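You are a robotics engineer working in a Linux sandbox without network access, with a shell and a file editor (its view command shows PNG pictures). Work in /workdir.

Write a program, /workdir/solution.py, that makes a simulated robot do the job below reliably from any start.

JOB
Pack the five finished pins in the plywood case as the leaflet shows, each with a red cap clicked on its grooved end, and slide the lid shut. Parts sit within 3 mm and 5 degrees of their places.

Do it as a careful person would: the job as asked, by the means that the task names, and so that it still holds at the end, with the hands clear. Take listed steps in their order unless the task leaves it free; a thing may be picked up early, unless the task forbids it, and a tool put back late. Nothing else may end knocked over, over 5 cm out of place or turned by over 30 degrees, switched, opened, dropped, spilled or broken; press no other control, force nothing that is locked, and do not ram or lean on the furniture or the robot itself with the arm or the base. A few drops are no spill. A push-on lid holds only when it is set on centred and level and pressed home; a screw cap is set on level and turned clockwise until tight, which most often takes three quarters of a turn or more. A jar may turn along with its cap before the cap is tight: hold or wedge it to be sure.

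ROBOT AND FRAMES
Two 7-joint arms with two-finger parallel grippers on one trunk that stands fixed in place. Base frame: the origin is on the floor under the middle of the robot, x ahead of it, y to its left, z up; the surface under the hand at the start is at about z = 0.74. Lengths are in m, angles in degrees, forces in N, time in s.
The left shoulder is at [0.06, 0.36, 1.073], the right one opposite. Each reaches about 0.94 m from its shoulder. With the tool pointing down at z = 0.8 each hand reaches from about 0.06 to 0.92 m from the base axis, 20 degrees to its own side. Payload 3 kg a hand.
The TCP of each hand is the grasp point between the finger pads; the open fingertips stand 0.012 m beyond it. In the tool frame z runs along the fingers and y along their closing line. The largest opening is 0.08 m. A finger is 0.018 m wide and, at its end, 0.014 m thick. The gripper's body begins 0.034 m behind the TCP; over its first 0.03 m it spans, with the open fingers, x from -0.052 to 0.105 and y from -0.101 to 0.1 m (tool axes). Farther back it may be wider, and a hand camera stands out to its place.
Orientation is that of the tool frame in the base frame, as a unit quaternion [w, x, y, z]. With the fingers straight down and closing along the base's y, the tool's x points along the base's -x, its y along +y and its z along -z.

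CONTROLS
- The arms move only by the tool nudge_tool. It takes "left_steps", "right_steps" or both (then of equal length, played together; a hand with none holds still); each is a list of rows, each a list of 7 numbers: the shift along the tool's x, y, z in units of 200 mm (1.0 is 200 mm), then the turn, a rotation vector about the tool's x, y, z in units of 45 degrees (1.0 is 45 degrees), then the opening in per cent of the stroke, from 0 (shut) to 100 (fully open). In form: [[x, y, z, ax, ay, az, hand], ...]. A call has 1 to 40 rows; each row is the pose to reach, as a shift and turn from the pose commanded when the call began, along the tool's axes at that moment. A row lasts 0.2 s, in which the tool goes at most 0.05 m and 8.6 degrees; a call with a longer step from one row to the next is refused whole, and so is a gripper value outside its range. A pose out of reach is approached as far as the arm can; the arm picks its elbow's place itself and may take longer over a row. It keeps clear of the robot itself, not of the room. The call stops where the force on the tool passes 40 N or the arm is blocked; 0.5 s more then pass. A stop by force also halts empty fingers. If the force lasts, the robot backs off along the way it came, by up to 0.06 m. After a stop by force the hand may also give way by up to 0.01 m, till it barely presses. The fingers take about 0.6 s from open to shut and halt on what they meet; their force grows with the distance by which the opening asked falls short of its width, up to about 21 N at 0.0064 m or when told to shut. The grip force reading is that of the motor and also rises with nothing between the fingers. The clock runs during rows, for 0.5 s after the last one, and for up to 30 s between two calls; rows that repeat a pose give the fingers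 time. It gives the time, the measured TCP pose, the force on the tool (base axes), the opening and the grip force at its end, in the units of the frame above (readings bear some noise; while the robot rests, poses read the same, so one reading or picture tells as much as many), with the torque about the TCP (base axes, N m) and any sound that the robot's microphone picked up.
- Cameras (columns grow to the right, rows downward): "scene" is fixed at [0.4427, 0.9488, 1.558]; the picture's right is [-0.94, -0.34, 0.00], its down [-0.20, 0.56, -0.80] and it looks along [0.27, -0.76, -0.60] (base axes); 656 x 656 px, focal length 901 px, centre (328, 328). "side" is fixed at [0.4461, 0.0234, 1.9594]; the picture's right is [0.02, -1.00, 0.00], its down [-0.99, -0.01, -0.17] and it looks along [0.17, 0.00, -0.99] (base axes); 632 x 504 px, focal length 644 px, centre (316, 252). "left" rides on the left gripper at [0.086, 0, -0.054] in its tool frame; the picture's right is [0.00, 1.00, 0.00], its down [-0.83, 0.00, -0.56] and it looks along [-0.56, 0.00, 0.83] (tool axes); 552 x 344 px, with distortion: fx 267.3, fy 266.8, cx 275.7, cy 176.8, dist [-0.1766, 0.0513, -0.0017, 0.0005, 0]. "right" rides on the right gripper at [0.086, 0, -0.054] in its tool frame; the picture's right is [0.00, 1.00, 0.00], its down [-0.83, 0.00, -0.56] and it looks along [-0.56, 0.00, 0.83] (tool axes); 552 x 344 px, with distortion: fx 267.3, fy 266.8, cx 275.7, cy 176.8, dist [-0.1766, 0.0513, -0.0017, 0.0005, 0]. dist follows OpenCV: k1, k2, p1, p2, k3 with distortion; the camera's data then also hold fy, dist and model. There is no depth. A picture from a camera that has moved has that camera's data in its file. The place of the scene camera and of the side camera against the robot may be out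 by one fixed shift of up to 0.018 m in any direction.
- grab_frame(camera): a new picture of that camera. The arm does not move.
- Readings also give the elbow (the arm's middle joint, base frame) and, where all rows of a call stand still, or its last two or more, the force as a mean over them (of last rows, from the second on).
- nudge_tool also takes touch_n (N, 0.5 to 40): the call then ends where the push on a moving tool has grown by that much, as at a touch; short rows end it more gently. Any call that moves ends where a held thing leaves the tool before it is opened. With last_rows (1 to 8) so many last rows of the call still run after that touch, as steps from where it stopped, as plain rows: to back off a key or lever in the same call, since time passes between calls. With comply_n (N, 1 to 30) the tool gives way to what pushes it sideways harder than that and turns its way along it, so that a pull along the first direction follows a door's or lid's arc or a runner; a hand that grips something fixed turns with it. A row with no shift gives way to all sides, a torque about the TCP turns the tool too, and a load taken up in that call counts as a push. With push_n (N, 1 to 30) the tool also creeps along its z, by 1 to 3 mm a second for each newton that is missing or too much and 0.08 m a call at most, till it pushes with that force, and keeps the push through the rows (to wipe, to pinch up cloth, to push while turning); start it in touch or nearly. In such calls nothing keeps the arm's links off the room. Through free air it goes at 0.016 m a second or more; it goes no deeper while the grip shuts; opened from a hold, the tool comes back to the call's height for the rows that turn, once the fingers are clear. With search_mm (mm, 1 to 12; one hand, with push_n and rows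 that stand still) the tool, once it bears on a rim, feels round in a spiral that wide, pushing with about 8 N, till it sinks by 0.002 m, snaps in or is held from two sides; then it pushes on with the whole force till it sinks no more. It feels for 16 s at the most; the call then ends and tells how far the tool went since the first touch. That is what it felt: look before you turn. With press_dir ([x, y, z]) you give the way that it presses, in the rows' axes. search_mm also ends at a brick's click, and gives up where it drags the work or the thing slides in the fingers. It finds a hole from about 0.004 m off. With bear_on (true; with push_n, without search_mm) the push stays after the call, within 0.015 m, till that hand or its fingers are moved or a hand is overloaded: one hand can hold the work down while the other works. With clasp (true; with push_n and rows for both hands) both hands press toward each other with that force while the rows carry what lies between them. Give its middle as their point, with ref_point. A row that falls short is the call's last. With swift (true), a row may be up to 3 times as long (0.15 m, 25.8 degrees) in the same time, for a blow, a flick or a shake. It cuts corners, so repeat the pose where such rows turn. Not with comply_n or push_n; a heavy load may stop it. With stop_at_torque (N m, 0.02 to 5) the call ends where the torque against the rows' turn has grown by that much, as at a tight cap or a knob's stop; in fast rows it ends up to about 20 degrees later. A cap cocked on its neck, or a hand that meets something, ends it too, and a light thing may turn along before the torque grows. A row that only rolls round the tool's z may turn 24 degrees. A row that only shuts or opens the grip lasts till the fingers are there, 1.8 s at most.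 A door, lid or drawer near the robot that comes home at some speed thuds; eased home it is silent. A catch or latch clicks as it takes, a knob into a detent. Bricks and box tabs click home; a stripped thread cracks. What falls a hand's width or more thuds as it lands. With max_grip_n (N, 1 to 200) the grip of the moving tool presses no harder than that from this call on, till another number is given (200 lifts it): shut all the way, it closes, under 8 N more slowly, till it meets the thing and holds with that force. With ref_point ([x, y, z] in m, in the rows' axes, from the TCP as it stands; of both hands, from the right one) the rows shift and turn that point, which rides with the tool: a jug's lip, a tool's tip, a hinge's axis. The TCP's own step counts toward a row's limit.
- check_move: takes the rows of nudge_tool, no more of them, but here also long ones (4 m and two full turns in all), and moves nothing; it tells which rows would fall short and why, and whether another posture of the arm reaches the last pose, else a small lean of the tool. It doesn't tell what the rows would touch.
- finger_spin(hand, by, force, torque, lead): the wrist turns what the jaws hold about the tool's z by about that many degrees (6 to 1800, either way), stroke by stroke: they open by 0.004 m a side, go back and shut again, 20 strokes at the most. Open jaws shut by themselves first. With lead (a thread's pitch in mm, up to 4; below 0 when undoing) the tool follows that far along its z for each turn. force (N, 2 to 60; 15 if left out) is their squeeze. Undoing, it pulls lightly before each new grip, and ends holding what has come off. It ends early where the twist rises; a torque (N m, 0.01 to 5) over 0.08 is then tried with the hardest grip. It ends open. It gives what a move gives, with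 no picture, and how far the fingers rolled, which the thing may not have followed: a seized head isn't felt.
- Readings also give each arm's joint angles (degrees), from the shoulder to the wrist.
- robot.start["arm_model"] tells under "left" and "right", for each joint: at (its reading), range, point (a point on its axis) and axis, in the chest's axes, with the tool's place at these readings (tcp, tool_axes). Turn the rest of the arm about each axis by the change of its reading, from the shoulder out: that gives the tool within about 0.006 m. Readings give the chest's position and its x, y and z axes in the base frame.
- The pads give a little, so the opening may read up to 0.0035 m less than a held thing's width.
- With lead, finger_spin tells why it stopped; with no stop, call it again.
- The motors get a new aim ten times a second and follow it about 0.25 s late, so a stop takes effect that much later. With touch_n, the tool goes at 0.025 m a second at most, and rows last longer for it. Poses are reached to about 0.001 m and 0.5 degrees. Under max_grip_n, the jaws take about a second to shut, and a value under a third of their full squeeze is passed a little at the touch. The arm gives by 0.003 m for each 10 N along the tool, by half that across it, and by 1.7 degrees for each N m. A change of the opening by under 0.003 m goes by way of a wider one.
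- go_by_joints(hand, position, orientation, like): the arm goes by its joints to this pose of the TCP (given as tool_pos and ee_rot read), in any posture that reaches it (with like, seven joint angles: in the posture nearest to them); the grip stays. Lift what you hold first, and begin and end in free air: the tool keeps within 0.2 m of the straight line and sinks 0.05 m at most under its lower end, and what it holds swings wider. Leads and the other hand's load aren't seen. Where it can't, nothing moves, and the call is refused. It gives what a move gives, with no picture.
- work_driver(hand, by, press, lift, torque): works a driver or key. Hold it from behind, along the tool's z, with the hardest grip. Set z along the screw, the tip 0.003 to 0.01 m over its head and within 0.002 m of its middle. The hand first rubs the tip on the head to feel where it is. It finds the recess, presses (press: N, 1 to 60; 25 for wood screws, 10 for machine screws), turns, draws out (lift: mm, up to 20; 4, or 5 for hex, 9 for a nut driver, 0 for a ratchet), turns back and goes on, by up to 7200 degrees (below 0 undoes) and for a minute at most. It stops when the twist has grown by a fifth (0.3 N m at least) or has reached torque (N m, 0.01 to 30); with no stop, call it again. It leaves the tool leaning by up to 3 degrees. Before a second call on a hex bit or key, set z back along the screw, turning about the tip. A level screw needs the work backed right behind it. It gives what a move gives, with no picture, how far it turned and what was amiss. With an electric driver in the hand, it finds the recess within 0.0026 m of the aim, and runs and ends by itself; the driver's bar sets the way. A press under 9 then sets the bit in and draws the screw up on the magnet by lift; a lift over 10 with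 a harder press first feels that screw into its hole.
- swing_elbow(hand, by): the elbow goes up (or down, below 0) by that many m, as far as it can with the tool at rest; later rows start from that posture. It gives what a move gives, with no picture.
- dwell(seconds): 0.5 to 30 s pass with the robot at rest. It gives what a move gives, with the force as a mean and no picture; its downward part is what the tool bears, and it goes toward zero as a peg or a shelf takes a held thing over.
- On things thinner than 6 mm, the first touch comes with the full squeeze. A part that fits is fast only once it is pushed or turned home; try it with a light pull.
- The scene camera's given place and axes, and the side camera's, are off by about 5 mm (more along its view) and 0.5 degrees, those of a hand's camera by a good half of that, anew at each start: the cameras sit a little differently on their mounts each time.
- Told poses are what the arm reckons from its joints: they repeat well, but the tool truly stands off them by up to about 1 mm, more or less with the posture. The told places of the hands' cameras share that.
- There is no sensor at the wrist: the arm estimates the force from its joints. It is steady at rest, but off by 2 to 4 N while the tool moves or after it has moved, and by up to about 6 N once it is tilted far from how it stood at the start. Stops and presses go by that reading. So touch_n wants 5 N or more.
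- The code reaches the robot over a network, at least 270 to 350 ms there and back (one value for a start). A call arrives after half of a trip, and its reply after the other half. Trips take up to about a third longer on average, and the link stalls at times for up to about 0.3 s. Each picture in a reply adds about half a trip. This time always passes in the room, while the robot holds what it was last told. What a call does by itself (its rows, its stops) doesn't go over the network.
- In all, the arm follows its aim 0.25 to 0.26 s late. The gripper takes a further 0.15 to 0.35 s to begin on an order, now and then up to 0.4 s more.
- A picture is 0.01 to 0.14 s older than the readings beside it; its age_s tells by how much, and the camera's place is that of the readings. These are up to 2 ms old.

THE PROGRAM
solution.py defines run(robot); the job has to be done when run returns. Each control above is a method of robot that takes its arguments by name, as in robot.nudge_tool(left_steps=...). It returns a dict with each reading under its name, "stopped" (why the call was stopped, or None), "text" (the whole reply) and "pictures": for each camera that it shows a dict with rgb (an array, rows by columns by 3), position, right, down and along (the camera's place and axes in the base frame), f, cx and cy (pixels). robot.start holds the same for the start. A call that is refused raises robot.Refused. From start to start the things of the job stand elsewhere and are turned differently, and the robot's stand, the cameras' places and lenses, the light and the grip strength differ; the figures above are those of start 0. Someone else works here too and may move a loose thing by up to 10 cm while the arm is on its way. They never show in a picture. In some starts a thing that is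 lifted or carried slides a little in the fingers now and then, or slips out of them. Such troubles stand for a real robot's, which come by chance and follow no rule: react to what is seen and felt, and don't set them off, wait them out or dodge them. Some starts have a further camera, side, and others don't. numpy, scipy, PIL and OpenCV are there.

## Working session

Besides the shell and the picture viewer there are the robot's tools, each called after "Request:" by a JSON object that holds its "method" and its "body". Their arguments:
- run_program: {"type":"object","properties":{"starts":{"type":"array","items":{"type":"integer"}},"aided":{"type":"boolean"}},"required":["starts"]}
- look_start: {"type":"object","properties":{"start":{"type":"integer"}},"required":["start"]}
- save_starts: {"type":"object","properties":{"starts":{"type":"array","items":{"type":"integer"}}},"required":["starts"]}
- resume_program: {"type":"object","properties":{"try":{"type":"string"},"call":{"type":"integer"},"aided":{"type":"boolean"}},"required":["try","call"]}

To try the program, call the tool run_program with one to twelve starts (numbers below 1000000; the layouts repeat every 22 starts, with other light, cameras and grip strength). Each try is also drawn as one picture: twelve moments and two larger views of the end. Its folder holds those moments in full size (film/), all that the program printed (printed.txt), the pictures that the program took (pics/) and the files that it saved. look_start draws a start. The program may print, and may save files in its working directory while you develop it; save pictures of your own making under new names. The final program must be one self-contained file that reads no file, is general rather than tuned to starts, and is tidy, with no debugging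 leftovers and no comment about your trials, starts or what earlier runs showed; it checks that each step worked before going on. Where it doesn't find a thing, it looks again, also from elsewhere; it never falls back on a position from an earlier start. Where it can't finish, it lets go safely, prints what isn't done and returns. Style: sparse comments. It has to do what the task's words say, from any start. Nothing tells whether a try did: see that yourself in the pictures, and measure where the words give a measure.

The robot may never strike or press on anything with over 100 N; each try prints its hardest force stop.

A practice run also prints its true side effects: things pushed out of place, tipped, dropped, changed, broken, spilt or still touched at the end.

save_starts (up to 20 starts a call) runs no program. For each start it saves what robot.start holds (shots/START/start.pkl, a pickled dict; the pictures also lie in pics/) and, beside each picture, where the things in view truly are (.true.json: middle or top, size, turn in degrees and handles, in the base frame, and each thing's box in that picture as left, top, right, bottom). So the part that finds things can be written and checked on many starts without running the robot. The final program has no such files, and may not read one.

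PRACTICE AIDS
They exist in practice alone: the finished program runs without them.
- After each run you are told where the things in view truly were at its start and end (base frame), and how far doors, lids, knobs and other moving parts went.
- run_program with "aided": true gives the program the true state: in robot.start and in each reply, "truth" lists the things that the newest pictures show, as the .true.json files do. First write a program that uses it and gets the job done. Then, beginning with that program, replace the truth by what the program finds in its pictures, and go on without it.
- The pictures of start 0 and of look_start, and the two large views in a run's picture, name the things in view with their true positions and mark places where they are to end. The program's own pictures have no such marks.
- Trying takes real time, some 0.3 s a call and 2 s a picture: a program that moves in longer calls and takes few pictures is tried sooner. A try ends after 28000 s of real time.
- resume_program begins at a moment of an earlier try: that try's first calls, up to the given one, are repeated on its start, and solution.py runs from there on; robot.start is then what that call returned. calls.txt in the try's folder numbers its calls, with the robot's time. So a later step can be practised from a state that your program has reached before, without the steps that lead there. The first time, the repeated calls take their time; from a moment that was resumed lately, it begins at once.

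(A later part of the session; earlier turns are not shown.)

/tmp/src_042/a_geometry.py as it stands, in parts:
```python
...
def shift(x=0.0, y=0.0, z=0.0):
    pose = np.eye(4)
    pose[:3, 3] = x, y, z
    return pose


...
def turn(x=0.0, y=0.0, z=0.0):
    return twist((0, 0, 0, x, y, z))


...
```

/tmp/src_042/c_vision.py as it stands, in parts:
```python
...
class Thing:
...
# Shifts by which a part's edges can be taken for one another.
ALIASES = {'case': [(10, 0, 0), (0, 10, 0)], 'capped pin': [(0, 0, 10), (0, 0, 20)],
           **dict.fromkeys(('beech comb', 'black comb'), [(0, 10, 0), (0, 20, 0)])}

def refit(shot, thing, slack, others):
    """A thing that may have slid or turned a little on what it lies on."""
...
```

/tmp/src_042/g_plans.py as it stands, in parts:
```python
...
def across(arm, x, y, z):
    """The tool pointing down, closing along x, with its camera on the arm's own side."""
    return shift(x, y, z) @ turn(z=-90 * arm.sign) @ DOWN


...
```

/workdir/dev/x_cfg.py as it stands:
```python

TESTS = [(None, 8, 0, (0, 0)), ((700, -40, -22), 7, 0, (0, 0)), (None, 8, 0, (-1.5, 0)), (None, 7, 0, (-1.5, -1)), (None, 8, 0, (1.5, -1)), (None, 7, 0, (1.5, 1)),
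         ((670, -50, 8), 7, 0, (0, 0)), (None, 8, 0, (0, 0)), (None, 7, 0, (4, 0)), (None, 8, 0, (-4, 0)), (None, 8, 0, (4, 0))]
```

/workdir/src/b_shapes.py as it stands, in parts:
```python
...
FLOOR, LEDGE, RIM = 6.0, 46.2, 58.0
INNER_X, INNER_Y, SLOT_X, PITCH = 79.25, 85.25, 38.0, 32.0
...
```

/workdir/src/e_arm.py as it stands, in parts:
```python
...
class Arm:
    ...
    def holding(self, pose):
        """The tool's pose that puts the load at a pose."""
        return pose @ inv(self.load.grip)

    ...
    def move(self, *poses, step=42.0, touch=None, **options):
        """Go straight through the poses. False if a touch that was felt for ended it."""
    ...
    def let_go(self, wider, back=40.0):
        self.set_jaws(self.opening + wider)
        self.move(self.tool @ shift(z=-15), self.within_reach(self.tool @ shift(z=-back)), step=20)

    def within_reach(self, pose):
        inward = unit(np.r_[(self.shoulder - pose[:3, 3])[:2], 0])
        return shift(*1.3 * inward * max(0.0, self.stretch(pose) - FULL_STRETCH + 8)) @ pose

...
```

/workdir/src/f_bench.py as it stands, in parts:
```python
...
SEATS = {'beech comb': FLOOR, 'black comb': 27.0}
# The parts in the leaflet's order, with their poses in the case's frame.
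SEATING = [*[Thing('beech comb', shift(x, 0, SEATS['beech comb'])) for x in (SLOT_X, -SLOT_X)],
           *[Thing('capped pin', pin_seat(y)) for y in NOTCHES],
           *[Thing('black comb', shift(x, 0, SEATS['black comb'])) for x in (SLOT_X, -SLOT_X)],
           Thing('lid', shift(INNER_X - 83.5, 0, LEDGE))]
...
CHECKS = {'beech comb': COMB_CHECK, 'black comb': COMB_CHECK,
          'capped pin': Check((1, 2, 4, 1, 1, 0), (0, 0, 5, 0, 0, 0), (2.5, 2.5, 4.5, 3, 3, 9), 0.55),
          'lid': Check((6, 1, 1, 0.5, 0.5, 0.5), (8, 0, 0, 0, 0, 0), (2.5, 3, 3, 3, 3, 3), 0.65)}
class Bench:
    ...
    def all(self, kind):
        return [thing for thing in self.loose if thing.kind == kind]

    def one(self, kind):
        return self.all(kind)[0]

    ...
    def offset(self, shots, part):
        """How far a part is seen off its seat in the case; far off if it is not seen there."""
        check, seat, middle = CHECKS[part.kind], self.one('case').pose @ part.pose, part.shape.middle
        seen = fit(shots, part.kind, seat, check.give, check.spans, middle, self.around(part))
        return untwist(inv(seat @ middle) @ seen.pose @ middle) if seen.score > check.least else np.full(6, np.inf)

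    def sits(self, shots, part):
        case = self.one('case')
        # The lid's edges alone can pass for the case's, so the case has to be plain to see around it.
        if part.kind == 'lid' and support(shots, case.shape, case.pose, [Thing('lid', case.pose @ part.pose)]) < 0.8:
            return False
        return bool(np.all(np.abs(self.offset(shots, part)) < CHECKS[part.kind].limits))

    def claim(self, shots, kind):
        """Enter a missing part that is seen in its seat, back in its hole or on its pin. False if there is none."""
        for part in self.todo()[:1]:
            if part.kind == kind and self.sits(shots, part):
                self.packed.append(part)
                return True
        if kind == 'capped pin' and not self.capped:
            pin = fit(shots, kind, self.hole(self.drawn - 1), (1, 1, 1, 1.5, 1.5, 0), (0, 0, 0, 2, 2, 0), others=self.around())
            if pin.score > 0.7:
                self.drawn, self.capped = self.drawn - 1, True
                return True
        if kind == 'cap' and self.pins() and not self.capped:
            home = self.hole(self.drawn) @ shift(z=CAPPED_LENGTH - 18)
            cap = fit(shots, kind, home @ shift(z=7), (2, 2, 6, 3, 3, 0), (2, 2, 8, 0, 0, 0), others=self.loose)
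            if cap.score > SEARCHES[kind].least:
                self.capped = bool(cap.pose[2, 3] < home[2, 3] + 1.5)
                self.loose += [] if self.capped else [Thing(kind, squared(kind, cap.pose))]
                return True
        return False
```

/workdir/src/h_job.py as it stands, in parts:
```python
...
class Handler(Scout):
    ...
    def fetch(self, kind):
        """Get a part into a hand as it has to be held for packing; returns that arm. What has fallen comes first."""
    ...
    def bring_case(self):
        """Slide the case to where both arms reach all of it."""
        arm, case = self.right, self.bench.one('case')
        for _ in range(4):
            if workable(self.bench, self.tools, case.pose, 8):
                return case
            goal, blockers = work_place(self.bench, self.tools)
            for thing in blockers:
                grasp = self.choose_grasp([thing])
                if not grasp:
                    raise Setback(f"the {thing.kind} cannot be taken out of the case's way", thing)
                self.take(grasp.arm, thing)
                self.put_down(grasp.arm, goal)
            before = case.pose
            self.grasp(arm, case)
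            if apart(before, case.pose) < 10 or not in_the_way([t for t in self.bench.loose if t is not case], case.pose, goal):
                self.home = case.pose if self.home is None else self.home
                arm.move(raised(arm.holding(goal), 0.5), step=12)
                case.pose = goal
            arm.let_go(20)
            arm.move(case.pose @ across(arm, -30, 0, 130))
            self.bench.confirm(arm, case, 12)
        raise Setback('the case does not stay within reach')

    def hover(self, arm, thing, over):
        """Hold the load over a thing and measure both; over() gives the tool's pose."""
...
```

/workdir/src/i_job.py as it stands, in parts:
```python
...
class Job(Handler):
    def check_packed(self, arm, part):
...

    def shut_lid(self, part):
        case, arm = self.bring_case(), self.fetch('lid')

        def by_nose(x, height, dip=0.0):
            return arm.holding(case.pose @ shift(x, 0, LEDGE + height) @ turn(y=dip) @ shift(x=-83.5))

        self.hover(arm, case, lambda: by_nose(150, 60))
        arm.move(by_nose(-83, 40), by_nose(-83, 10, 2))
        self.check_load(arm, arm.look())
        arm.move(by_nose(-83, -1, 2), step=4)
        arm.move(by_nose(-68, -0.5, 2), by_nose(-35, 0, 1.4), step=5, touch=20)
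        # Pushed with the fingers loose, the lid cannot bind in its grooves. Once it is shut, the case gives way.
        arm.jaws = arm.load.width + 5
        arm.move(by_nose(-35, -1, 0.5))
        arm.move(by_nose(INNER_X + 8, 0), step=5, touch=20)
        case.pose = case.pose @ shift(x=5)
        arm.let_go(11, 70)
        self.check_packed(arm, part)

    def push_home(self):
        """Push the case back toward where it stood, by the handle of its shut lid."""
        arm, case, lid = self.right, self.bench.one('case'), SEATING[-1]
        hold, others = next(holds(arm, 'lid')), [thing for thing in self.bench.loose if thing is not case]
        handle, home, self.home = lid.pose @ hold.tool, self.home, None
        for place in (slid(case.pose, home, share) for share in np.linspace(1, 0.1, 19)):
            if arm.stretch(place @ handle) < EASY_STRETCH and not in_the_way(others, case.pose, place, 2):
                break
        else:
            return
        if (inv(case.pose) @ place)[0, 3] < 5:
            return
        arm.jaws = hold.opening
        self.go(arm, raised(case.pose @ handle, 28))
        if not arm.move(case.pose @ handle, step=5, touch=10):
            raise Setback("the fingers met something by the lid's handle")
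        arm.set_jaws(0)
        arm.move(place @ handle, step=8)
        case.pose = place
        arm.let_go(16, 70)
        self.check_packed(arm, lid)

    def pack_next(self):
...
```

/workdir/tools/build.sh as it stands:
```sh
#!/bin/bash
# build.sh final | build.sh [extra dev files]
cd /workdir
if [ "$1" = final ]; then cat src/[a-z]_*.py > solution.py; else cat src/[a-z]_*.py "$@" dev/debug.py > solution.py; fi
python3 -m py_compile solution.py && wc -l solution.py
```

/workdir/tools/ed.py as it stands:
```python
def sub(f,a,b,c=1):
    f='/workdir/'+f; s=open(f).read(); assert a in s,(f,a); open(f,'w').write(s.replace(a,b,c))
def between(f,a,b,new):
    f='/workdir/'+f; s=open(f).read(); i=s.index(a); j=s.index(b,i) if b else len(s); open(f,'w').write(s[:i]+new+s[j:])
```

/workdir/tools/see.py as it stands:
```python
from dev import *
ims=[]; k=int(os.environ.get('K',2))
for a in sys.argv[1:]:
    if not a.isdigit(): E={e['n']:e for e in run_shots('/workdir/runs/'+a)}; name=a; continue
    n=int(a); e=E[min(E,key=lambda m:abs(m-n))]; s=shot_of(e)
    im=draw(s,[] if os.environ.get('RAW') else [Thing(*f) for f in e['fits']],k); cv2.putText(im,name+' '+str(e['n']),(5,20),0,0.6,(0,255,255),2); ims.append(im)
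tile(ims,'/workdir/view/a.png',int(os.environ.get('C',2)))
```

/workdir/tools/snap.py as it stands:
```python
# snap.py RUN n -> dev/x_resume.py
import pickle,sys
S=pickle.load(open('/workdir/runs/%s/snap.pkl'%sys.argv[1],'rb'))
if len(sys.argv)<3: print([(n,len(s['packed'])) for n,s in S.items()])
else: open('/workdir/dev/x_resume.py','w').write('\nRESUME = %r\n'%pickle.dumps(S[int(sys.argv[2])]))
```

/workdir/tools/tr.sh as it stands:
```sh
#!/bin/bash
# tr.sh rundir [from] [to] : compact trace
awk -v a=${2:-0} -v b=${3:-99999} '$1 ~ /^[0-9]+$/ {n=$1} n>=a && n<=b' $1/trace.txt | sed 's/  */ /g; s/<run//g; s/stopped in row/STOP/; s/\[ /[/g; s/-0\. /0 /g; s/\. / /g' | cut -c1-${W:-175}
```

```bash
cd /workdir; ./py - <<'EOF'
from ed import *
between('src/f_bench.py', "    def sits(self, shots, part):", "    def claim(", '''    def sits(self, shots, part):
        if part.kind == 'lid':
            # Under the lid only its rim tells where the case is.
            case = self.one('case')
            rim = refit(shots[0], Thing('rim', case.pose), 6, [])
            if rim.score < 0.85:
                return False
            case.pose = rim.pose
        return bool(np.all(np.abs(self.offset(shots, part)) < CHECKS[part.kind].limits))

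''')
sub('src/c_vision.py', """ALIASES = {'case': [(10, 0, 0), (0, 10, 0)], 'capped pin': [(0, 0, 10), (0, 0, 20)],
""", """ALIASES = {'capped pin': [(0, 0, 10), (0, 0, 20)], **dict.fromkeys(('case', 'rim'), [(10, 0, 0), (0, 10, 0)]),
""")
sub('src/i_job.py', """        arm.let_go(11, 70)
        self.check_packed(arm, part)
""", """        self.leave_lid(arm, case)

    def leave_lid(self, arm, case):
        arm.let_go(14, 50)
        arm.move(arm.within_reach(case.pose @ across(arm, -10, -70, 230)))
        self.check_packed(arm, LID)
""")
sub('src/i_job.py', """        arm.let_go(16, 70)
        self.check_packed(arm, lid)
""", """        self.leave_lid(arm, case)
""")
sub('src/i_job.py', "arm, case, lid = self.right, self.bench.one('case'), SEATING[-1]", "arm, case = self.right, self.bench.one('case')")
sub('src/i_job.py', "lid.pose @ hold.tool", "LID.pose @ hold.tool")
sub('src/i_job.py', "    def shut_lid(self, part):\n        case, arm = self.bring_case(), self.fetch('lid')", "    def shut_lid(self, part):\n        case, arm = self.bring_case(), self.fetch(part.kind)")
sub('src/f_bench.py', "# The parts in the leaflet's order, with their poses in the case's frame.\n", "# The parts in the leaflet's order, with their poses in the case's frame.\nLID = Thing('lid', shift(INNER_X - 83.5, 0, LEDGE))\n")
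sub('src/f_bench.py', "(SLOT_X, -SLOT_X)],\n           Thing('lid', shift(INNER_X - 83.5, 0, LEDGE))]", "(SLOT_X, -SLOT_X)], LID]")
EOF
tools/build.sh dev/x_resume.py
```

```text
2034 solution.py
```

Request:
{"method": "resume_program", "body": {"try": "042_start233", "call": 300}}

```text
start 233: the program ran to its end; ended at 698 s after 28 calls; force stops 0; side effects: none; picture: runs/044_start233/film.png
truly, at the start (base frame, m): plywood case middle [0.787, -0.019, 0.769], turned -121.0 degrees; beech comb middle [0.882, -0.287, 0.75], turned -87.0 degrees; black comb middle [0.802, 0.249, 0.748], turned -77.0 degrees; beech comb middle [0.81, -0.294, 0.75], turned -78.0 degrees; black comb middle [0.861, 0.258, 0.748], turned -96.0 degrees; finished steel pin middle [0.717, 0.364, 0.823], turned -94.0 degrees; finished steel pin middle [0.714, 0.319, 0.823], turned -94.0 degrees; finished steel pin middle [0.711, 0.274, 0.823], turned -94.0 degrees; finished steel pin middle [0.709, 0.229, 0.823], turned -94.0 degrees; finished steel pin middle [0.706, 0.184, 0.823], turned -94.0 degrees; sliding plywood lid middle [0.683, -0.371, 0.752], turned -93.0 degrees; red end cap middle [0.589, 0.315, 0.749], turned -55.0 degrees; red end cap middle [0.569, 0.261, 0.749], turned -99.0 degrees; red end cap middle [0.568, 0.181, 0.749], turned -84.0 degrees; red end cap middle [0.622, 0.097, 0.749], turned -92.0 degrees; red end cap middle [0.635, 0.133, 0.749], turned -65.0 degrees
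truly, at the end (base frame, m): plywood case middle [0.785, -0.021, 0.769], turned -121.0 degrees; beech comb middle [0.752, -0.001, 0.756], turned -121.0 degrees; black comb middle [0.818, -0.04, 0.775], turned -121.0 degrees; beech comb middle [0.818, -0.04, 0.756], turned -121.0 degrees; black comb middle [0.752, -0.001, 0.775], turned -121.0 degrees; finished steel pin middle [0.818, 0.034, 0.766], turned -121.0 degrees; finished steel pin middle [0.752, -0.075, 0.766], turned -121.0 degrees; finished steel pin middle [0.802, 0.007, 0.766], turned -121.0 degrees; finished steel pin middle [0.769, -0.048, 0.766], turned -121.0 degrees; finished steel pin middle [0.786, -0.021, 0.766], turned -121.0 degrees; sliding plywood lid middle [0.782, -0.018, 0.798], turned -121.0 degrees; red end cap middle [0.877, -0.001, 0.766], turned -121.0 degrees; red end cap middle [0.811, -0.111, 0.766], turned -121.0 degrees; red end cap middle [0.828, -0.084, 0.766], turned 60.0 degrees; red end cap middle [0.845, -0.057, 0.766], turned -121.0 degrees; leaflet middle [1.051, 0.031, 0.873], turned -83.0 degrees
```

```bash
cd /workdir; W=170 tools/tr.sh runs/044_start233 314 350 | cut -c1-150; K=1 C=2 ./py tools/see.py 044_start233 319 327
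```

```text
314 668.0 r shut_lid [488.7 -46.8 65.6] yaw 90.0 [-0.7 1.2] w 20.8 F [0 0.4 -0.1] q 32 25 4 130 -4 27 -51 
315 673.8 r shut_lid [609.8 -47 65.1] yaw 90.1 [-1 -0.] w 21.0 F [-3 -0.7 -0.2] q 27 37 3 107 -5 36 -57 
316 675.2 r set_jaws<let_go<leave_lid [610.9 -47.3 65 ] yaw 90.1 [-0.9 -0.1] w 35.1 F [0.7 0.4 -2.9] q 27 37 3 107 -5 36 -57 
317 677.1 r let_go<leave_lid<shut_lid [611 -46.3 115.5] yaw 90.1 [-1 -0.] w 35.1 F [0.5 -0.6 -1.5] q 26 31 4 108 -4 41 -58 
318 679.1 r leave_lid<shut_lid [672.8 -118.9 229.9] yaw 90.3 [0.1 -0.2] w 35.1 F [0.4 -0.1 -0.4] q 18 25 4 100 -2 55 -68 
319 LOOK r check_packed<leave_lid<shut_lid drift [-0.2 -0.3 -0.1]
 fit confirm<check_packed<leave_lid case [683.6 -47.8 0 0 0 0 ] d [0.8 0.6 0 0 0 -0.1] 0.93 
 fit sits<review<check_packed rim [683.6 -47.8 0 0 0 0 ] d [0 0 0 0 0 0.] 0.95 
 fit offset<sits<review lid [678.6 -48.1 46.4 0.1 -0.1 0 ] d [-0.7 -0.3 0.2 0.1 -0.1 0 ] 0.91 
320 683.1 r travel<go<push_home [607 -47.3 93.8] yaw 89.8 [0 -0.2] w 40.1 F [0.2 -1.7 -1 ] q 26 33 3 109 -3 38 -58 
321 685.1 r push_home [608 -47.7 66.6] yaw 89.9 [0.1 0.2] w 40.1 F [-0.8 0.3 0.3] q 26 36 4 108 -3 36 -58 
322 686.6 r set_jaws<push_home [608 -47.7 66.7] yaw 89.9 [0.1 0.2] w 15.8 F [-1.2 -0.2 0.3] q 26 36 4 108 -3 36 -58 
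323 691.3 r push_home [721 19.2 66.9] yaw 59.1 [-0.1 0.1] w 15.8 F [0.1 -0.1 2 ] q 31 59 -2 66 2 55 -30 
324 693.0 r set_jaws<let_go<leave_lid [721 19.5 65.7] yaw 59.1 [0 -0.] w 29.6 F [0.3 1.3 -0.9] q 31 59 -2 67 2 55 -30 
325 694.8 r let_go<leave_lid<push_home [721.9 19.6 116.1] yaw 59.1 [0 -0.] w 29.6 F [1.5 1.4 -2.4] q 31 54 -2 67 2 59 -30 
326 696.9 r leave_lid<push_home [741.6 -74.6 230.5] yaw 59.0 [0 -0.] w 29.6 F [0.8 1.3 -1 ] q 26 40 -5 74 3 66 -38 
327 LOOK r check_packed<leave_lid<push_home drift [-0.4 -0.3 0 ]
 fit confirm<check_packed<leave_lid case [786.3 -21.4 0 0 0 -31 ] d [0.7 -1.6 0 0 0 0 ] 0.92 
 fit sits<review<check_packed rim [786.3 -21.3 0 0 0 -31 ] d [0 0 0 0 0 0.] 0.94 
 fit offset<sits<review lid [782 -18.6 46.8 0 0 -31 ] d [-0.9 0.1 0.6 0 0 -0.1] 0.91 
```

View /workdir/view/a.png

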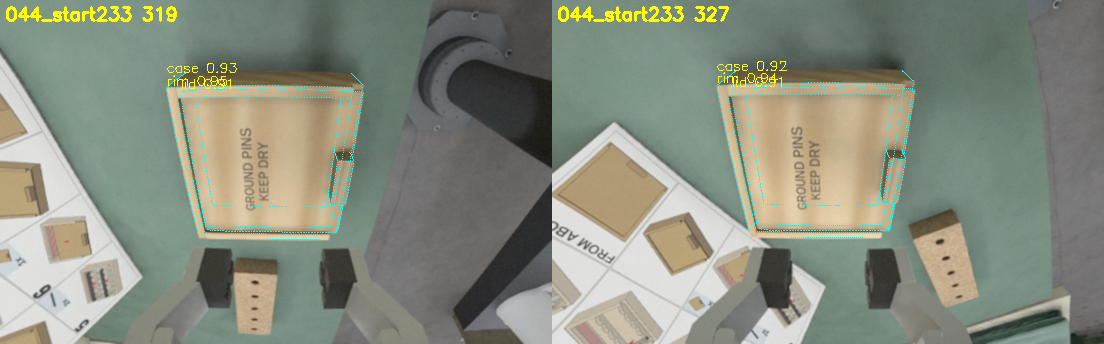

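```bash
cd /workdir; cat > dev/x_bind.py <<'EOF'

_shut, _TRIES = Job.shut_lid, [0]
def _bind(self, part):
    _TRIES[0] += 1
    if _TRIES[0] > 1: return _shut(self, part)
    case, arm = self.bring_case(), self.fetch(part.kind)
    def by_nose(x, height, dip=0.0):
        return arm.holding(case.pose @ shift(x, 0, LEDGE + height) @ turn(y=dip) @ shift(x=-83.5))
    self.hover(arm, case, lambda: by_nose(150, 60))
    arm.move(by_nose(-83, 40), by_nose(-83, 10, 2))
    arm.move(by_nose(-83, -1, 2), step=4)
    arm.move(by_nose(-68, -0.5, 2), by_nose(BIND_AT, -1, 1), step=5, touch=20)
    arm.move(by_nose(BIND_AT + 5, -5, 1), by_nose(INNER_X + 8, -5, 1), step=5, touch=30)
    case.pose = case.pose @ shift(x=5)
    self.leave_lid(arm, case)
Job.shut_lid = _bind
EOF
echo "BIND_AT = -45" > dev/x_cfg.py; ./py tools/snap.py 039_start224 362; tools/build.sh dev/x_resume.py dev/x_cfg.py dev/x_bind.py
```

```text
2051 solution.py
```

Request:
{"method": "resume_program", "body": {"try": "039_start224", "call": 362}}

```text
start 224: the program ran to its end; ended at 888 s after 26 calls; force stops 0; side effects: none; picture: runs/045_start224/film.png
truly, at the start (base frame, m): plywood case middle [0.78, -0.031, 0.769], turned -86.0 degrees; beech comb middle [0.798, -0.233, 0.75], turned -91.0 degrees; black comb middle [0.839, 0.193, 0.748], turned -93.0 degrees; beech comb middle [0.898, -0.234, 0.75], turned -61.0 degrees; black comb middle [0.895, 0.17, 0.748], turned -73.0 degrees; finished steel pin middle [0.77, 0.309, 0.823], turned -110.0 degrees; finished steel pin middle [0.755, 0.266, 0.823], turned -110.0 degrees; finished steel pin middle [0.739, 0.224, 0.823], turned -110.0 degrees; finished steel pin middle [0.724, 0.182, 0.823], turned -110.0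 degrees; finished steel pin middle [0.708, 0.14, 0.823], turned -110.0 degrees; sliding plywood lid middle [0.626, -0.323, 0.752], turned -89.0 degrees; red end cap middle [0.557, 0.293, 0.749], turned -71.0 degrees; red end cap middle [0.576, 0.201, 0.749], turned -93.0 degrees; red end cap middle [0.605, 0.282, 0.749], turned -57.0 degrees; red end cap middle [0.633, 0.223, 0.749], turned -91.0 degrees; red end cap middle [0.613, 0.095, 0.749], turned -56.0 degrees
truly, at the end (base frame, m): plywood case middle [0.78, -0.031, 0.769], turned -86.0 degrees; beech comb middle [0.818, -0.028, 0.756], turned -86.0 degrees; black comb middle [0.818, -0.028, 0.775], turned 94.0 degrees; beech comb middle [0.742, -0.034, 0.756], turned 94.0 degrees; black comb middle [0.742, -0.034, 0.775], turned -86.0 degrees; finished steel pin middle [0.772, 0.032, 0.766], turned -86.0 degrees; finished steel pin middle [0.782, -0.095, 0.766], turned -86.0 degrees; finished steel pin middle [0.775, 0.0, 0.766], turned -86.0 degrees; finished steel pin middle [0.78, -0.063, 0.766], turned -86.0 degrees; finished steel pin middle [0.776, -0.032, 0.766], turned -86.0 degrees; sliding plywood lid middle [0.776, -0.032, 0.798], turned -86.0 degrees; red end cap middle [0.844, 0.006, 0.766], turned -86.0 degrees; red end cap middle [0.841, 0.038, 0.766], turned -86.0 degrees; red end cap middle [0.849, -0.058, 0.766], turned -86.0 degrees; red end cap middle [0.851, -0.09, 0.766], turned -86.0 degrees; red end cap middle [0.845, -0.026, 0.766], turned 94.0 degrees
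```

```bash
cd /workdir; W=170 tools/tr.sh runs/045_start224 373 470 | cut -c1-135 | grep -v "set_jaws\|let_go" | head -150
```

```text
373 855.3 r run [442.1 -74.4 70.9] yaw 97.2 [-0.6 1.9] w 15.6 F [1.1 0.3 -0.5] q 34 18 3 140 0 24 -60 
374 857.8 r run [478.9 -70.1 67.5] yaw 97.5 [-1 1.3] w 15.6 F [-1 0.3 2.8] q 32 22 2 134 -2 26 -62 
375 864.2 r run [609 -53.3 65.8] yaw 97.1 [-0.9 0.9] w 15.6 F [-5.7 -2.2 7.7] q 29 36 0 108 -1 37 -67 
378 870.7 r leave_lid [680.7 -115.9 229.3] yaw 97.2 [0.1 -0.1] w 29.7 F [-0.3 -0.5 0.8] q 21 26 0 98 0 56 -76 
379 LOOK r check_packed<leave_lid drift [-0.2 0.2 0.1]
 fit confirm<check_packed<leave_lid case [683.7 -44.5 0 0 0 7.3] d [1.6 -0.1 0 0 0 0.1] 0.96 
 fit sits<review<check_packed rim [683.7 -44.5 0 0 0 7.3] d [0 0 0 0 0 -0.] 0.97 
 fit offset<sits<review lid [679.2 -45.2 45.5 0 0 7.3] d [-0.3 0 -0.7 0 0 -0.1] 0.92 
380 874.7 r travel<go<push_home [608.8 -54.4 94.5] yaw 97.2 [0.1 -0.1] w 39.6 F [0.4 -0.5 0.8] q 28 33 1 110 -1 38 -68 
381 876.8 r push_home [608.8 -54 66.6] yaw 97.5 [-0.1 0.2] w 39.6 F [0.6 -1.6 1.2] q 28 36 1 109 -1 35 -68 
383 882.2 r push_home [704.8 -37 66 ] yaw 94.5 [0 0.2] w 15.6 F [-1.6 1.3 0.4] q 26 50 1 83 -1 48 -67 
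386 887.6 r leave_lid<push_home [775 -102 230.7] yaw 94.5 [0 0.2] w 29.7 F [-0.1 0.4 1.7] q 19 46 1 65 -1 70 -74 
387 LOOK r check_packed<leave_lid<push_home drift [-0.4 0.1 0.2]
 fit confirm<check_packed<leave_lid case [779.8 -31.1 0 0 0 4.6] d [-0.7 -0.4 0 0 0 0.2] 0.96 
 fit sits<review<check_packed rim [779.9 -31.1 0 0 0 4.6] d [0 0 0 0 0 0.] 0.97 
 fit offset<sits<review lid [775.2 -31.6 45.8 0.1 0 4.5] d [-0.4 -0.1 -0.3 0.1 0 0 ] 0.92 
```

```bash
cd /workdir; echo "BIND_AT = -66" > dev/x_cfg.py; tools/build.sh dev/x_resume.py dev/x_cfg.py dev/x_bind.py
```

```text
2051 solution.py
```

Request:
{"method": "resume_program", "body": {"try": "039_start224", "call": 362}}

```text
start 224: the program ran to its end; ended at 888 s after 26 calls; force stops 0; side effects: none; picture: runs/046_start224/film.png
truly, at the start (base frame, m): plywood case middle [0.78, -0.031, 0.769], turned -86.0 degrees; beech comb middle [0.798, -0.233, 0.75], turned -91.0 degrees; black comb middle [0.839, 0.193, 0.748], turned -93.0 degrees; beech comb middle [0.898, -0.234, 0.75], turned -61.0 degrees; black comb middle [0.895, 0.17, 0.748], turned -73.0 degrees; finished steel pin middle [0.77, 0.309, 0.823], turned -110.0 degrees; finished steel pin middle [0.755, 0.266, 0.823], turned -110.0 degrees; finished steel pin middle [0.739, 0.224, 0.823], turned -110.0 degrees; finished steel pin middle [0.724, 0.182, 0.823], turned -110.0 degrees; finished steel pin middle [0.708, 0.14, 0.823], turned -110.0 degrees; sliding plywood lid middle [0.626, -0.323, 0.752], turned -89.0 degrees; red end cap middle [0.557, 0.293, 0.749], turned -71.0 degrees; red end cap middle [0.576, 0.201, 0.749], turned -93.0 degrees; red end cap middle [0.605, 0.282, 0.749], turned -57.0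 degrees; red end cap middle [0.633, 0.223, 0.749], turned -91.0 degrees; red end cap middle [0.613, 0.095, 0.749], turned -56.0 degrees
truly, at the end (base frame, m): plywood case middle [0.78, -0.032, 0.769], turned -86.0 degrees; beech comb middle [0.818, -0.029, 0.756], turned -86.0 degrees; black comb middle [0.818, -0.029, 0.775], turned 94.0 degrees; beech comb middle [0.742, -0.034, 0.756], turned 94.0 degrees; black comb middle [0.742, -0.034, 0.775], turned -86.0 degrees; finished steel pin middle [0.772, 0.032, 0.766], turned -86.0 degrees; finished steel pin middle [0.782, -0.095, 0.766], turned -86.0 degrees; finished steel pin middle [0.775, 0.0, 0.766], turned -86.0 degrees; finished steel pin middle [0.78, -0.064, 0.766], turned -86.0 degrees; finished steel pin middle [0.776, -0.032, 0.766], turned -86.0 degrees; sliding plywood lid middle [0.776, -0.032, 0.798], turned -86.0 degrees; red end cap middle [0.844, 0.006, 0.766], turned -86.0 degrees; red end cap middle [0.841, 0.037, 0.766], turned -86.0 degrees; red end cap middle [0.849, -0.058, 0.766], turned -86.0 degrees; red end cap middle [0.851, -0.09, 0.766], turned -86.0 degrees; red end cap middle [0.845, -0.026, 0.766], turned 94.0 degrees
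```

```bash
cd /workdir; W=170 tools/tr.sh runs/046_start224 373 470 | cut -c1-135 | grep -v "set_jaws\|let_go" | head -150
```

```text
373 854.7 r run [442.1 -74.4 71.2] yaw 97.2 [-0.7 2 ] w 15.6 F [-0.8 0.2 1.8] q 33 18 3 140 -1 24 -60 
374 856.4 r run [458 -73 67.5] yaw 97.5 [-0.6 1.2] w 15.6 F [-1.2 1.2 -0.1] q 33 20 2 138 -2 23 -60 
375 863.7 r run [609.7 -54.2 65.9] yaw 97.0 [-1 1.2] w 15.6 F [-5.5 -0.1 8.8] q 29 36 0 108 -1 37 -67 
378 870.2 r leave_lid [681.6 -116.1 229.5] yaw 97.1 [-0.1 0.6] w 29.7 F [0.3 0.7 1 ] q 21 27 0 97 0 57 -76 
379 LOOK r check_packed<leave_lid drift [-0.5 0 0.2]
 fit confirm<check_packed<leave_lid case [684.4 -45.4 0 0 0 7.3] d [2.3 -1 0 0 0 0 ] 0.96 
 fit sits<review<check_packed rim [684.5 -45.4 0 0 0 7.3] d [0 0 0 0 0 -0.] 0.98 
 fit offset<sits<review lid [680 -45.9 45.4 0 0 7.3] d [-0.2 0 -0.8 0 0 0 ] 0.92 
380 874.0 r travel<go<push_home [609.8 -55.2 93.7] yaw 97.1 [0.4 -0.2] w 39.6 F [-0.7 -0.3 0.2] q 28 33 1 110 0 37 -68 
381 876.1 r push_home [609.6 -54.6 66.5] yaw 97.1 [-0.4 -0.1] w 39.6 F [-0.1 0.4 -0.3] q 29 36 0 109 -1 35 -67 
383 881.6 r push_home [704.7 -37 66.8] yaw 94.5 [-0.3 0.1] w 15.6 F [-2.7 -1.2 4.3] q 26 50 0 82 -1 48 -67 
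386 886.8 r leave_lid<push_home [775.7 -102.5 229.1] yaw 94.1 [0.2 0 ] w 29.7 F [-0.6 -0.6 0.4] q 19 46 1 65 0 69 -74 
387 LOOK r check_packed<leave_lid<push_home drift [-0.6 0.3 0.2]
 fit confirm<check_packed<leave_lid case [779.7 -31.2 0 0 0 4.6] d [-0.9 -0.4 0 0 0 0.3] 0.96 
 fit sits<review<check_packed rim [779.8 -31.2 0 0 0 4.6] d [0 0 0 0 0 -0.] 0.97 
 fit offset<sits<review lid [775.2 -31.6 45.7 0 0 4.6] d [-0.3 -0.1 -0.5 0 0 0 ] 0.93 
```

```bash
cd /workdir; ls runs/039_start224 runs/039_start224/film runs/040*; RAW=1 K=1 C=2 ./py tools/see.py 039_start224 371 375 379 046_start224 379; cut -c1-170 runs/040*/trace.txt | head -70
```

```text
runs/039_start224:
calls.txt
film
film.png
log.pkl
pics
printed.txt
snap.pkl
solution.py
trace.txt

runs/039_start224/film:
00_0s.png
01_42s.png
02_67s.png
03_107s.png
04_154s.png
05_198s.png
06_282s.png
07_352s.png
08_495s.png
09_695s.png
10_778s.png
11_878s.png

runs/040_start224:
calls.txt
film
film.png
log.pkl
pics
printed.txt
snap.pkl
solution.py
trace.txt
 -1 825.3 l run<run [621.  -56.7 135.3] yaw 7.2 [0.1 0.2] w 18.9 F [ 0.4  1.3 -0.9] q 40 39 -4 91 3 50 42  
  0 825.3 r run<run [ 499.5 -480.   311.6] yaw 0.2 [-0.1  0.3] w 18.9 F [ 0.6 -0.3  0.1] q 2 -15 -16 137 -5 57 -12  
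      SNAP 362 lid 9
363 831.0 l travel<park<go [499.5 479.8 310.2] yaw 0.2 [0.1 0. ] w 18.9 F [ 0.5  0.6 -1.2] q 16 -17 -30 138 -10 57 -7  
364 835.3 r travel<go<grasp [ 554.8 -325.2   70.1] yaw 90.6 [ 0.  -0.3] w 40.0 F [-2.  -0.8  0. ] q 10 20 -5 138 4 22 -90  
365 LOOK r confirm<grasp<take drift [-0.2  0.3 -0.1]
      fit confirm<grasp<take lid [ 626.3 -321.6    0.     0.    -0.     1.2] d [ 1.7  1.7  0.   0.  -0.   0. ] 0.93 ERR [0.3 1.4 0. ] tilt 0/0 yaw 0.2
366 837.4 r grasp<take<tackle [ 554.5 -322.8   48.1] yaw 91.3 [ 0.  -0.2] w 40.0 F [-0.9  0.5  0.3] q 9 24 -4 137 5 19 -90  
367 839.5 r grasp<take<tackle [ 554.9 -323.9   19.7] yaw 91.3 [ 0.  -0.2] w 40.0 F [1.4 0.  0.5] q 8 28 -3 136 5 16 -91  
368 841.0 r set_jaws<close_on<grasp [ 554.9 -323.5   19.8] yaw 91.3 [-0.3  0.3] w 15.6 F [1.1 0.8 1.4] q 9 28 -4 135 5 17 -90  
369 842.9 r lift<take<tackle [ 554.4 -323.7   59.6] yaw 91.3 [-0.   0.2] w 15.6 F [ 1.1 -1.  -1.2] q 9 22 -4 137 4 21 -90  
370 846.4 r travel<go<hover [672.8 -45.5 126.7] yaw 96.7 [0.1 0.2] w 15.6 F [ 0.6  0.8 -2.1] q 26 38 1 94 -1 48 -69  
371 LOOK r hover<run<run drift [-0.1  0.2  0. ]
      fit check_load<hover<run lid [744.  -36.5 107.    1.1   0.1   6.6] d [-0.3 -0.5 -0.3  0.2 -1.   0.1] 0.91 ERR [ 0.   1.3 -0. ] tilt 0/1 yaw 0.6
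      fit confirm<hover<run case [677.1 -45.4   0.   -0.    0.    7.3] d [-0.2 -0.3 -0.  -0.   0.   0.3] 0.93 ERR [0.1 0.6 0. ] tilt 0/0 yaw 0.3
372 LOOK r run<run drift [-0.   0.1  0.4]
   LID hover case [677. -46. 769.] -83.0 0 lid [151.   -0.2  60.8] yaw 0.0 tilt 0 black [[38.3, 0.3, 35.0], [-37.2, 0.5, 35.0]]
{'name': 'plywood case', 'centre': [0.677, -0.046, 0.769], 'size': [0.19, 0.176, 0.058], 'yaw': -83.0, 'tilt': 0, 'foot_top_z': [0.74, 0.798]}
373 852.0 r run<run [441.7 -76.4  80.7] yaw 97.7 [-1.3  2. ] w 15.6 F [-0.3 -1.  -1. ] q 34 17 3 140 -2 25 -60  
374 LOOK r run<run drift [-0.2  0.3 -0.1]
   LID over case [677. -46. 769.] -83.0 0 lid [-82.8  -0.7   8.8] yaw 1.0 tilt 2 black [[38.3, 0.3, 35.0], [-37.2, 0.5, 35.0]]
375 854.4 r run<run [442.6 -75.7  71. ] yaw 97.1 [-1.1  1.2] w 15.6 F [-1.6  0.7  2.4] q 34 18 2 140 -2 23 -59  
376 LOOK r run<run drift [-0.4  0.1 -0. ]
   LID down case [677. -46. 769.] -83.0 0 lid [-81.8  -0.9   0.8] yaw 0.0 tilt 1 black [[38.3, 0.3, 35.0], [-37.2, 0.5, 35.0]]
377 856.5 r run<run [456.2 -74.5  69.7] yaw 97.5 [-1.2  2. ] w 15.6 F [-1.5 -0.5  0.3] q 33 20 3 138 -2 25 -60  
378 LOOK r run<run drift [-0.7  0.3 -0.7]
   LID (-68, -0.5, 2) case [678. -46. 769.] -83.0 0 lid [-68.7  -0.5   0.8] yaw 0.0 tilt 0 black [[37.3, 0.5, 35.0], [-38.2, 0.7, 35.0]]
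379 858.6 r run<run [468.2 -72.8  66.6] yaw 97.5 [-1.3  0.2] w 15.6 F [-0.9 -0.8  3.8] q 33 21 2 136 -4 24 -59  
380 LOOK r run<run drift [-0.4  0.2  0.1]
   LID (-55, 0.5) case [678. -46. 769.] -83.0 0 lid [-56.7  -0.9  -1.2] yaw 0.0 tilt 1 black [[37.3, 0.5, 35.0], [-38.2, 0.7, 35.0]]
381 860.4 r run<run [473.7 -71.9  66.1] yaw 97.2 [-1.  -0.1] w 15.6 F [-3.3  1.5  0.8] q 33 22 2 136 -4 23 -60  
382 LOOK r run<run drift [-0.6  0.6 -0.4]
   LID (-50, 0.5) case [678. -46. 769.] -83.0 0 lid [-50.6  -0.7  -1.2] yaw 0.0 tilt 1 black [[37.3, 0.5, 35.0], [-38.2, 0.7, 35.0]]
383 862.2 r run<run [478.1 -71.8  66.3] yaw 97.4 [-1.2  0. ] w 15.6 F [-5.5  0.   4.3] q 33 22 1 135 -4 24 -60  
384 LOOK r run<run drift [-0.2  0.2  0.2]
   LID (-45, 0.5) case [680. -45. 769.] -83.0 0 lid [-48.7  -1.9  -1.2] yaw 0.0 tilt 1 black [[38.3, 0.3, 35.0], [-38.3, -0.3, 35.0]]
385 863.9 r run<run [484.2 -71.   66.8] yaw 97.3 [-1.2  0.3] w 15.6 F [-1.4 -2.4  3.6] q 33 23 2 133 -3 25 -60  
386 LOOK r run<run drift [-0.5 -0.   0.2]
   LID (-40, 0.5) case [682. -45. 769.] -83.0 0 lid [-44.6  -1.4  -1.2] yaw 0.0 tilt 1 black [[38.3, 0.3, 35.0], [-38.3, -0.3, 35.0]]
387 865.8 r run<run [493.  -69.4  66.6] yaw 97.4 [-1.1  0.2] w 15.6 F [-4.4 -0.9  4.5] q 32 24 2 132 -3 25 -61  
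388 LOOK r run<run drift [-0.5  0.2 -0. ]
   LID (-30, 0.5) case [687. -44. 769.] -83.0 0 lid [-40.5  -0.9  -1.2] yaw 0.0 tilt 1 black [[38.3, 0.3, 35.0], [-38.3, -0.3, 35.0]]
389 867.8 r run<run [503.1 -68.1  66.6] yaw 97.4 [-1.  -0.1] w 15.6 F [-4.3 -1.3  7.4] q 32 24 2 130 -3 26 -61  
390 LOOK r run<run drift [-0.1  0.1 -0. ]
   LID (-20, 0.5) case [697. -43. 769.] -83.0 0 lid [-40.5  -0.9  -1.2] yaw 0.0 tilt 1 black [[38.3, 0.3, 35.0], [-38.3, -0.3, 35.0]]
391 870.2 r run<run [523.4 -65.5  66.5] yaw 97.3 [-1.1  0. ] w 15.6 F [-4.3 -0.6  7.1] q 32 27 0 126 -2 28 -63  
392 LOOK r run<run drift [-0.3  0.1 -0.2]
   LID (0, 0.5) case [717. -41. 769.] -83.0 0 lid [-39.5  -1.   -1.2] yaw 0.0 tilt 1 black [[38.3, 0.3, 35.0], [-38.2, 0.7, 35.0]]
##### Not done, as test. Still to go in: 1 x lid.
```

View /workdir/view/a.png

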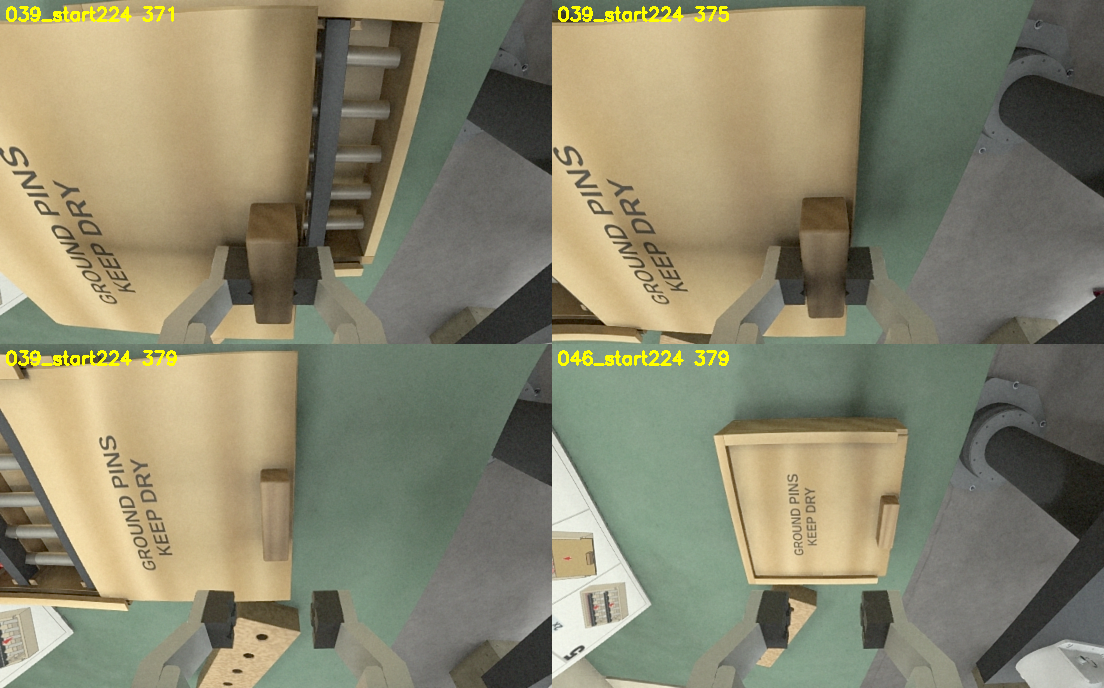

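View /workdir/runs/039_start224/film.png

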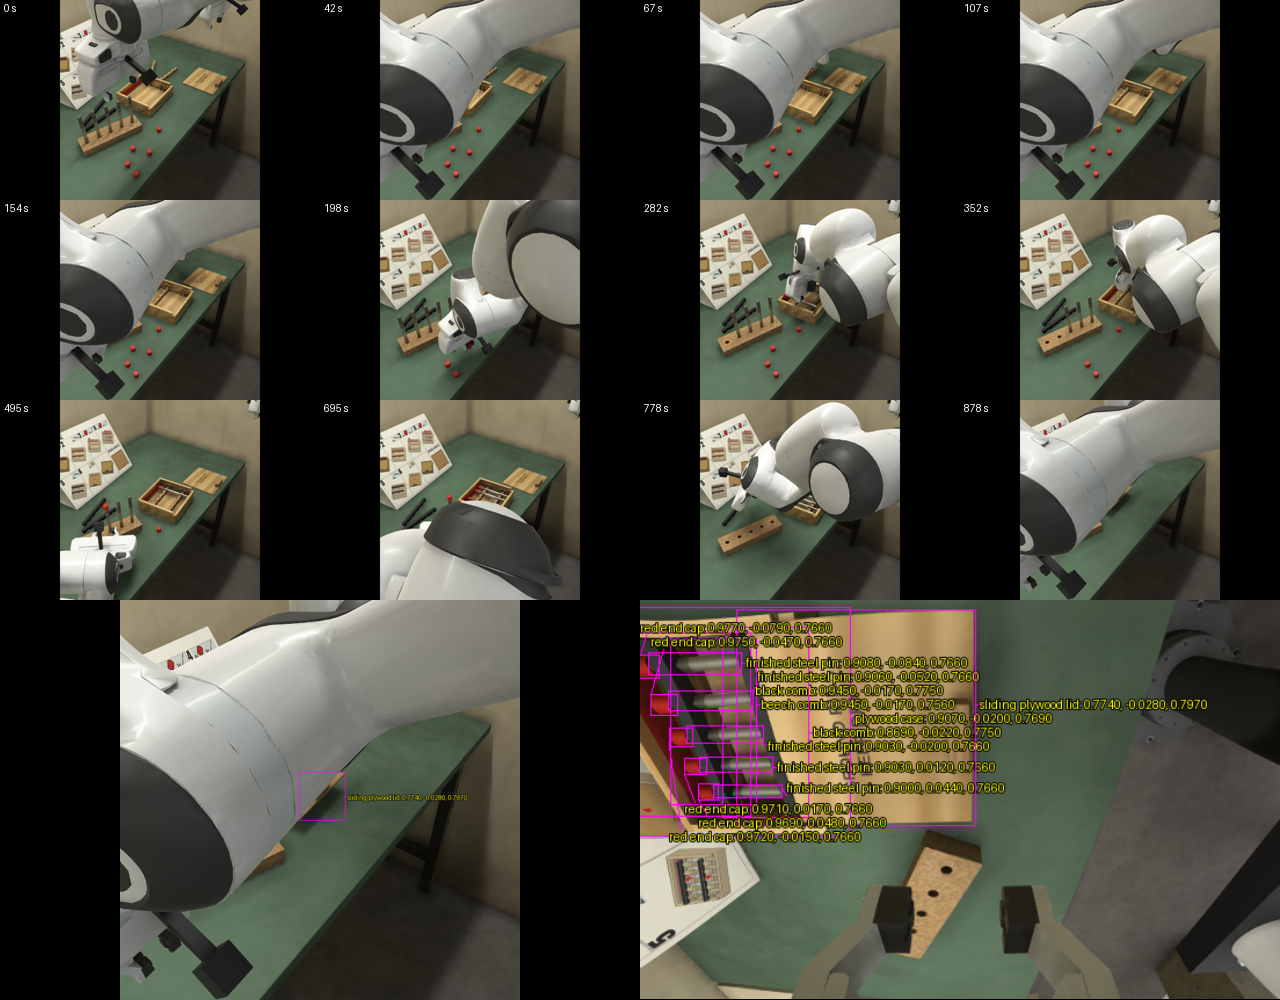

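```bash
cd /workdir; sed -i 's/by_nose(BIND_AT + 5, -5, 1), by_nose(INNER_X + 8, -5, 1)/by_nose(BIND_AT + 8, -1.5, -0.7), by_nose(INNER_X + 8, -1.5, -0.7)/' dev/x_bind.py; tools/build.sh dev/x_resume.py dev/x_cfg.py dev/x_bind.py
```

```text
2051 solution.py
```

Request:
{"method": "resume_program", "body": {"try": "039_start224", "call": 362}}

```text
start 224: the program ran to its end; ended at 1024 s after 79 calls; force stops 0; side effects: none; picture: runs/047_start224/film.png
truly, at the start (base frame, m): plywood case middle [0.78, -0.031, 0.769], turned -86.0 degrees; beech comb middle [0.798, -0.233, 0.75], turned -91.0 degrees; black comb middle [0.839, 0.193, 0.748], turned -93.0 degrees; beech comb middle [0.898, -0.234, 0.75], turned -61.0 degrees; black comb middle [0.895, 0.17, 0.748], turned -73.0 degrees; finished steel pin middle [0.77, 0.309, 0.823], turned -110.0 degrees; finished steel pin middle [0.755, 0.266, 0.823], turned -110.0 degrees; finished steel pin middle [0.739, 0.224, 0.823], turned -110.0 degrees; finished steel pin middle [0.724, 0.182, 0.823], turned -110.0 degrees; finished steel pin middle [0.708, 0.14, 0.823], turned -110.0 degrees; sliding plywood lid middle [0.626, -0.323, 0.752], turned -89.0 degrees; red end cap middle [0.557, 0.293, 0.749], turned -71.0 degrees; red end cap middle [0.576, 0.201, 0.749], turned -93.0 degrees; red end cap middle [0.605, 0.282, 0.749], turned -57.0 degrees; red end cap middle [0.633, 0.223, 0.749], turned -91.0 degrees; red end cap middle [0.613, 0.095, 0.749], turned -56.0 degrees
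truly, at the end (base frame, m): plywood case middle [0.78, -0.031, 0.769], turned -86.0 degrees; beech comb middle [0.818, -0.028, 0.756], turned -86.0 degrees; black comb middle [0.818, -0.028, 0.775], turned 94.0 degrees; beech comb middle [0.742, -0.034, 0.756], turned 94.0 degrees; black comb middle [0.742, -0.033, 0.775], turned -86.0 degrees; finished steel pin middle [0.772, 0.033, 0.766], turned -86.0 degrees; finished steel pin middle [0.782, -0.095, 0.766], turned -86.0 degrees; finished steel pin middle [0.775, 0.001, 0.766], turned -86.0 degrees; finished steel pin middle [0.779, -0.063, 0.766], turned -86.0 degrees; finished steel pin middle [0.776, -0.031, 0.766], turned -86.0 degrees; sliding plywood lid middle [0.776, -0.031, 0.798], turned -86.0 degrees; red end cap middle [0.843, 0.006, 0.766], turned -86.0 degrees; red end cap middle [0.841, 0.038, 0.766], turned -86.0 degrees; red end cap middle [0.848, -0.057, 0.766], turned -86.0 degrees; red end cap middle [0.851, -0.089, 0.766], turned -86.0 degrees; red end cap middle [0.845, -0.026, 0.766], turned 94.0 degrees
[379] Setback: not all is in its place after the lid was let go.
```

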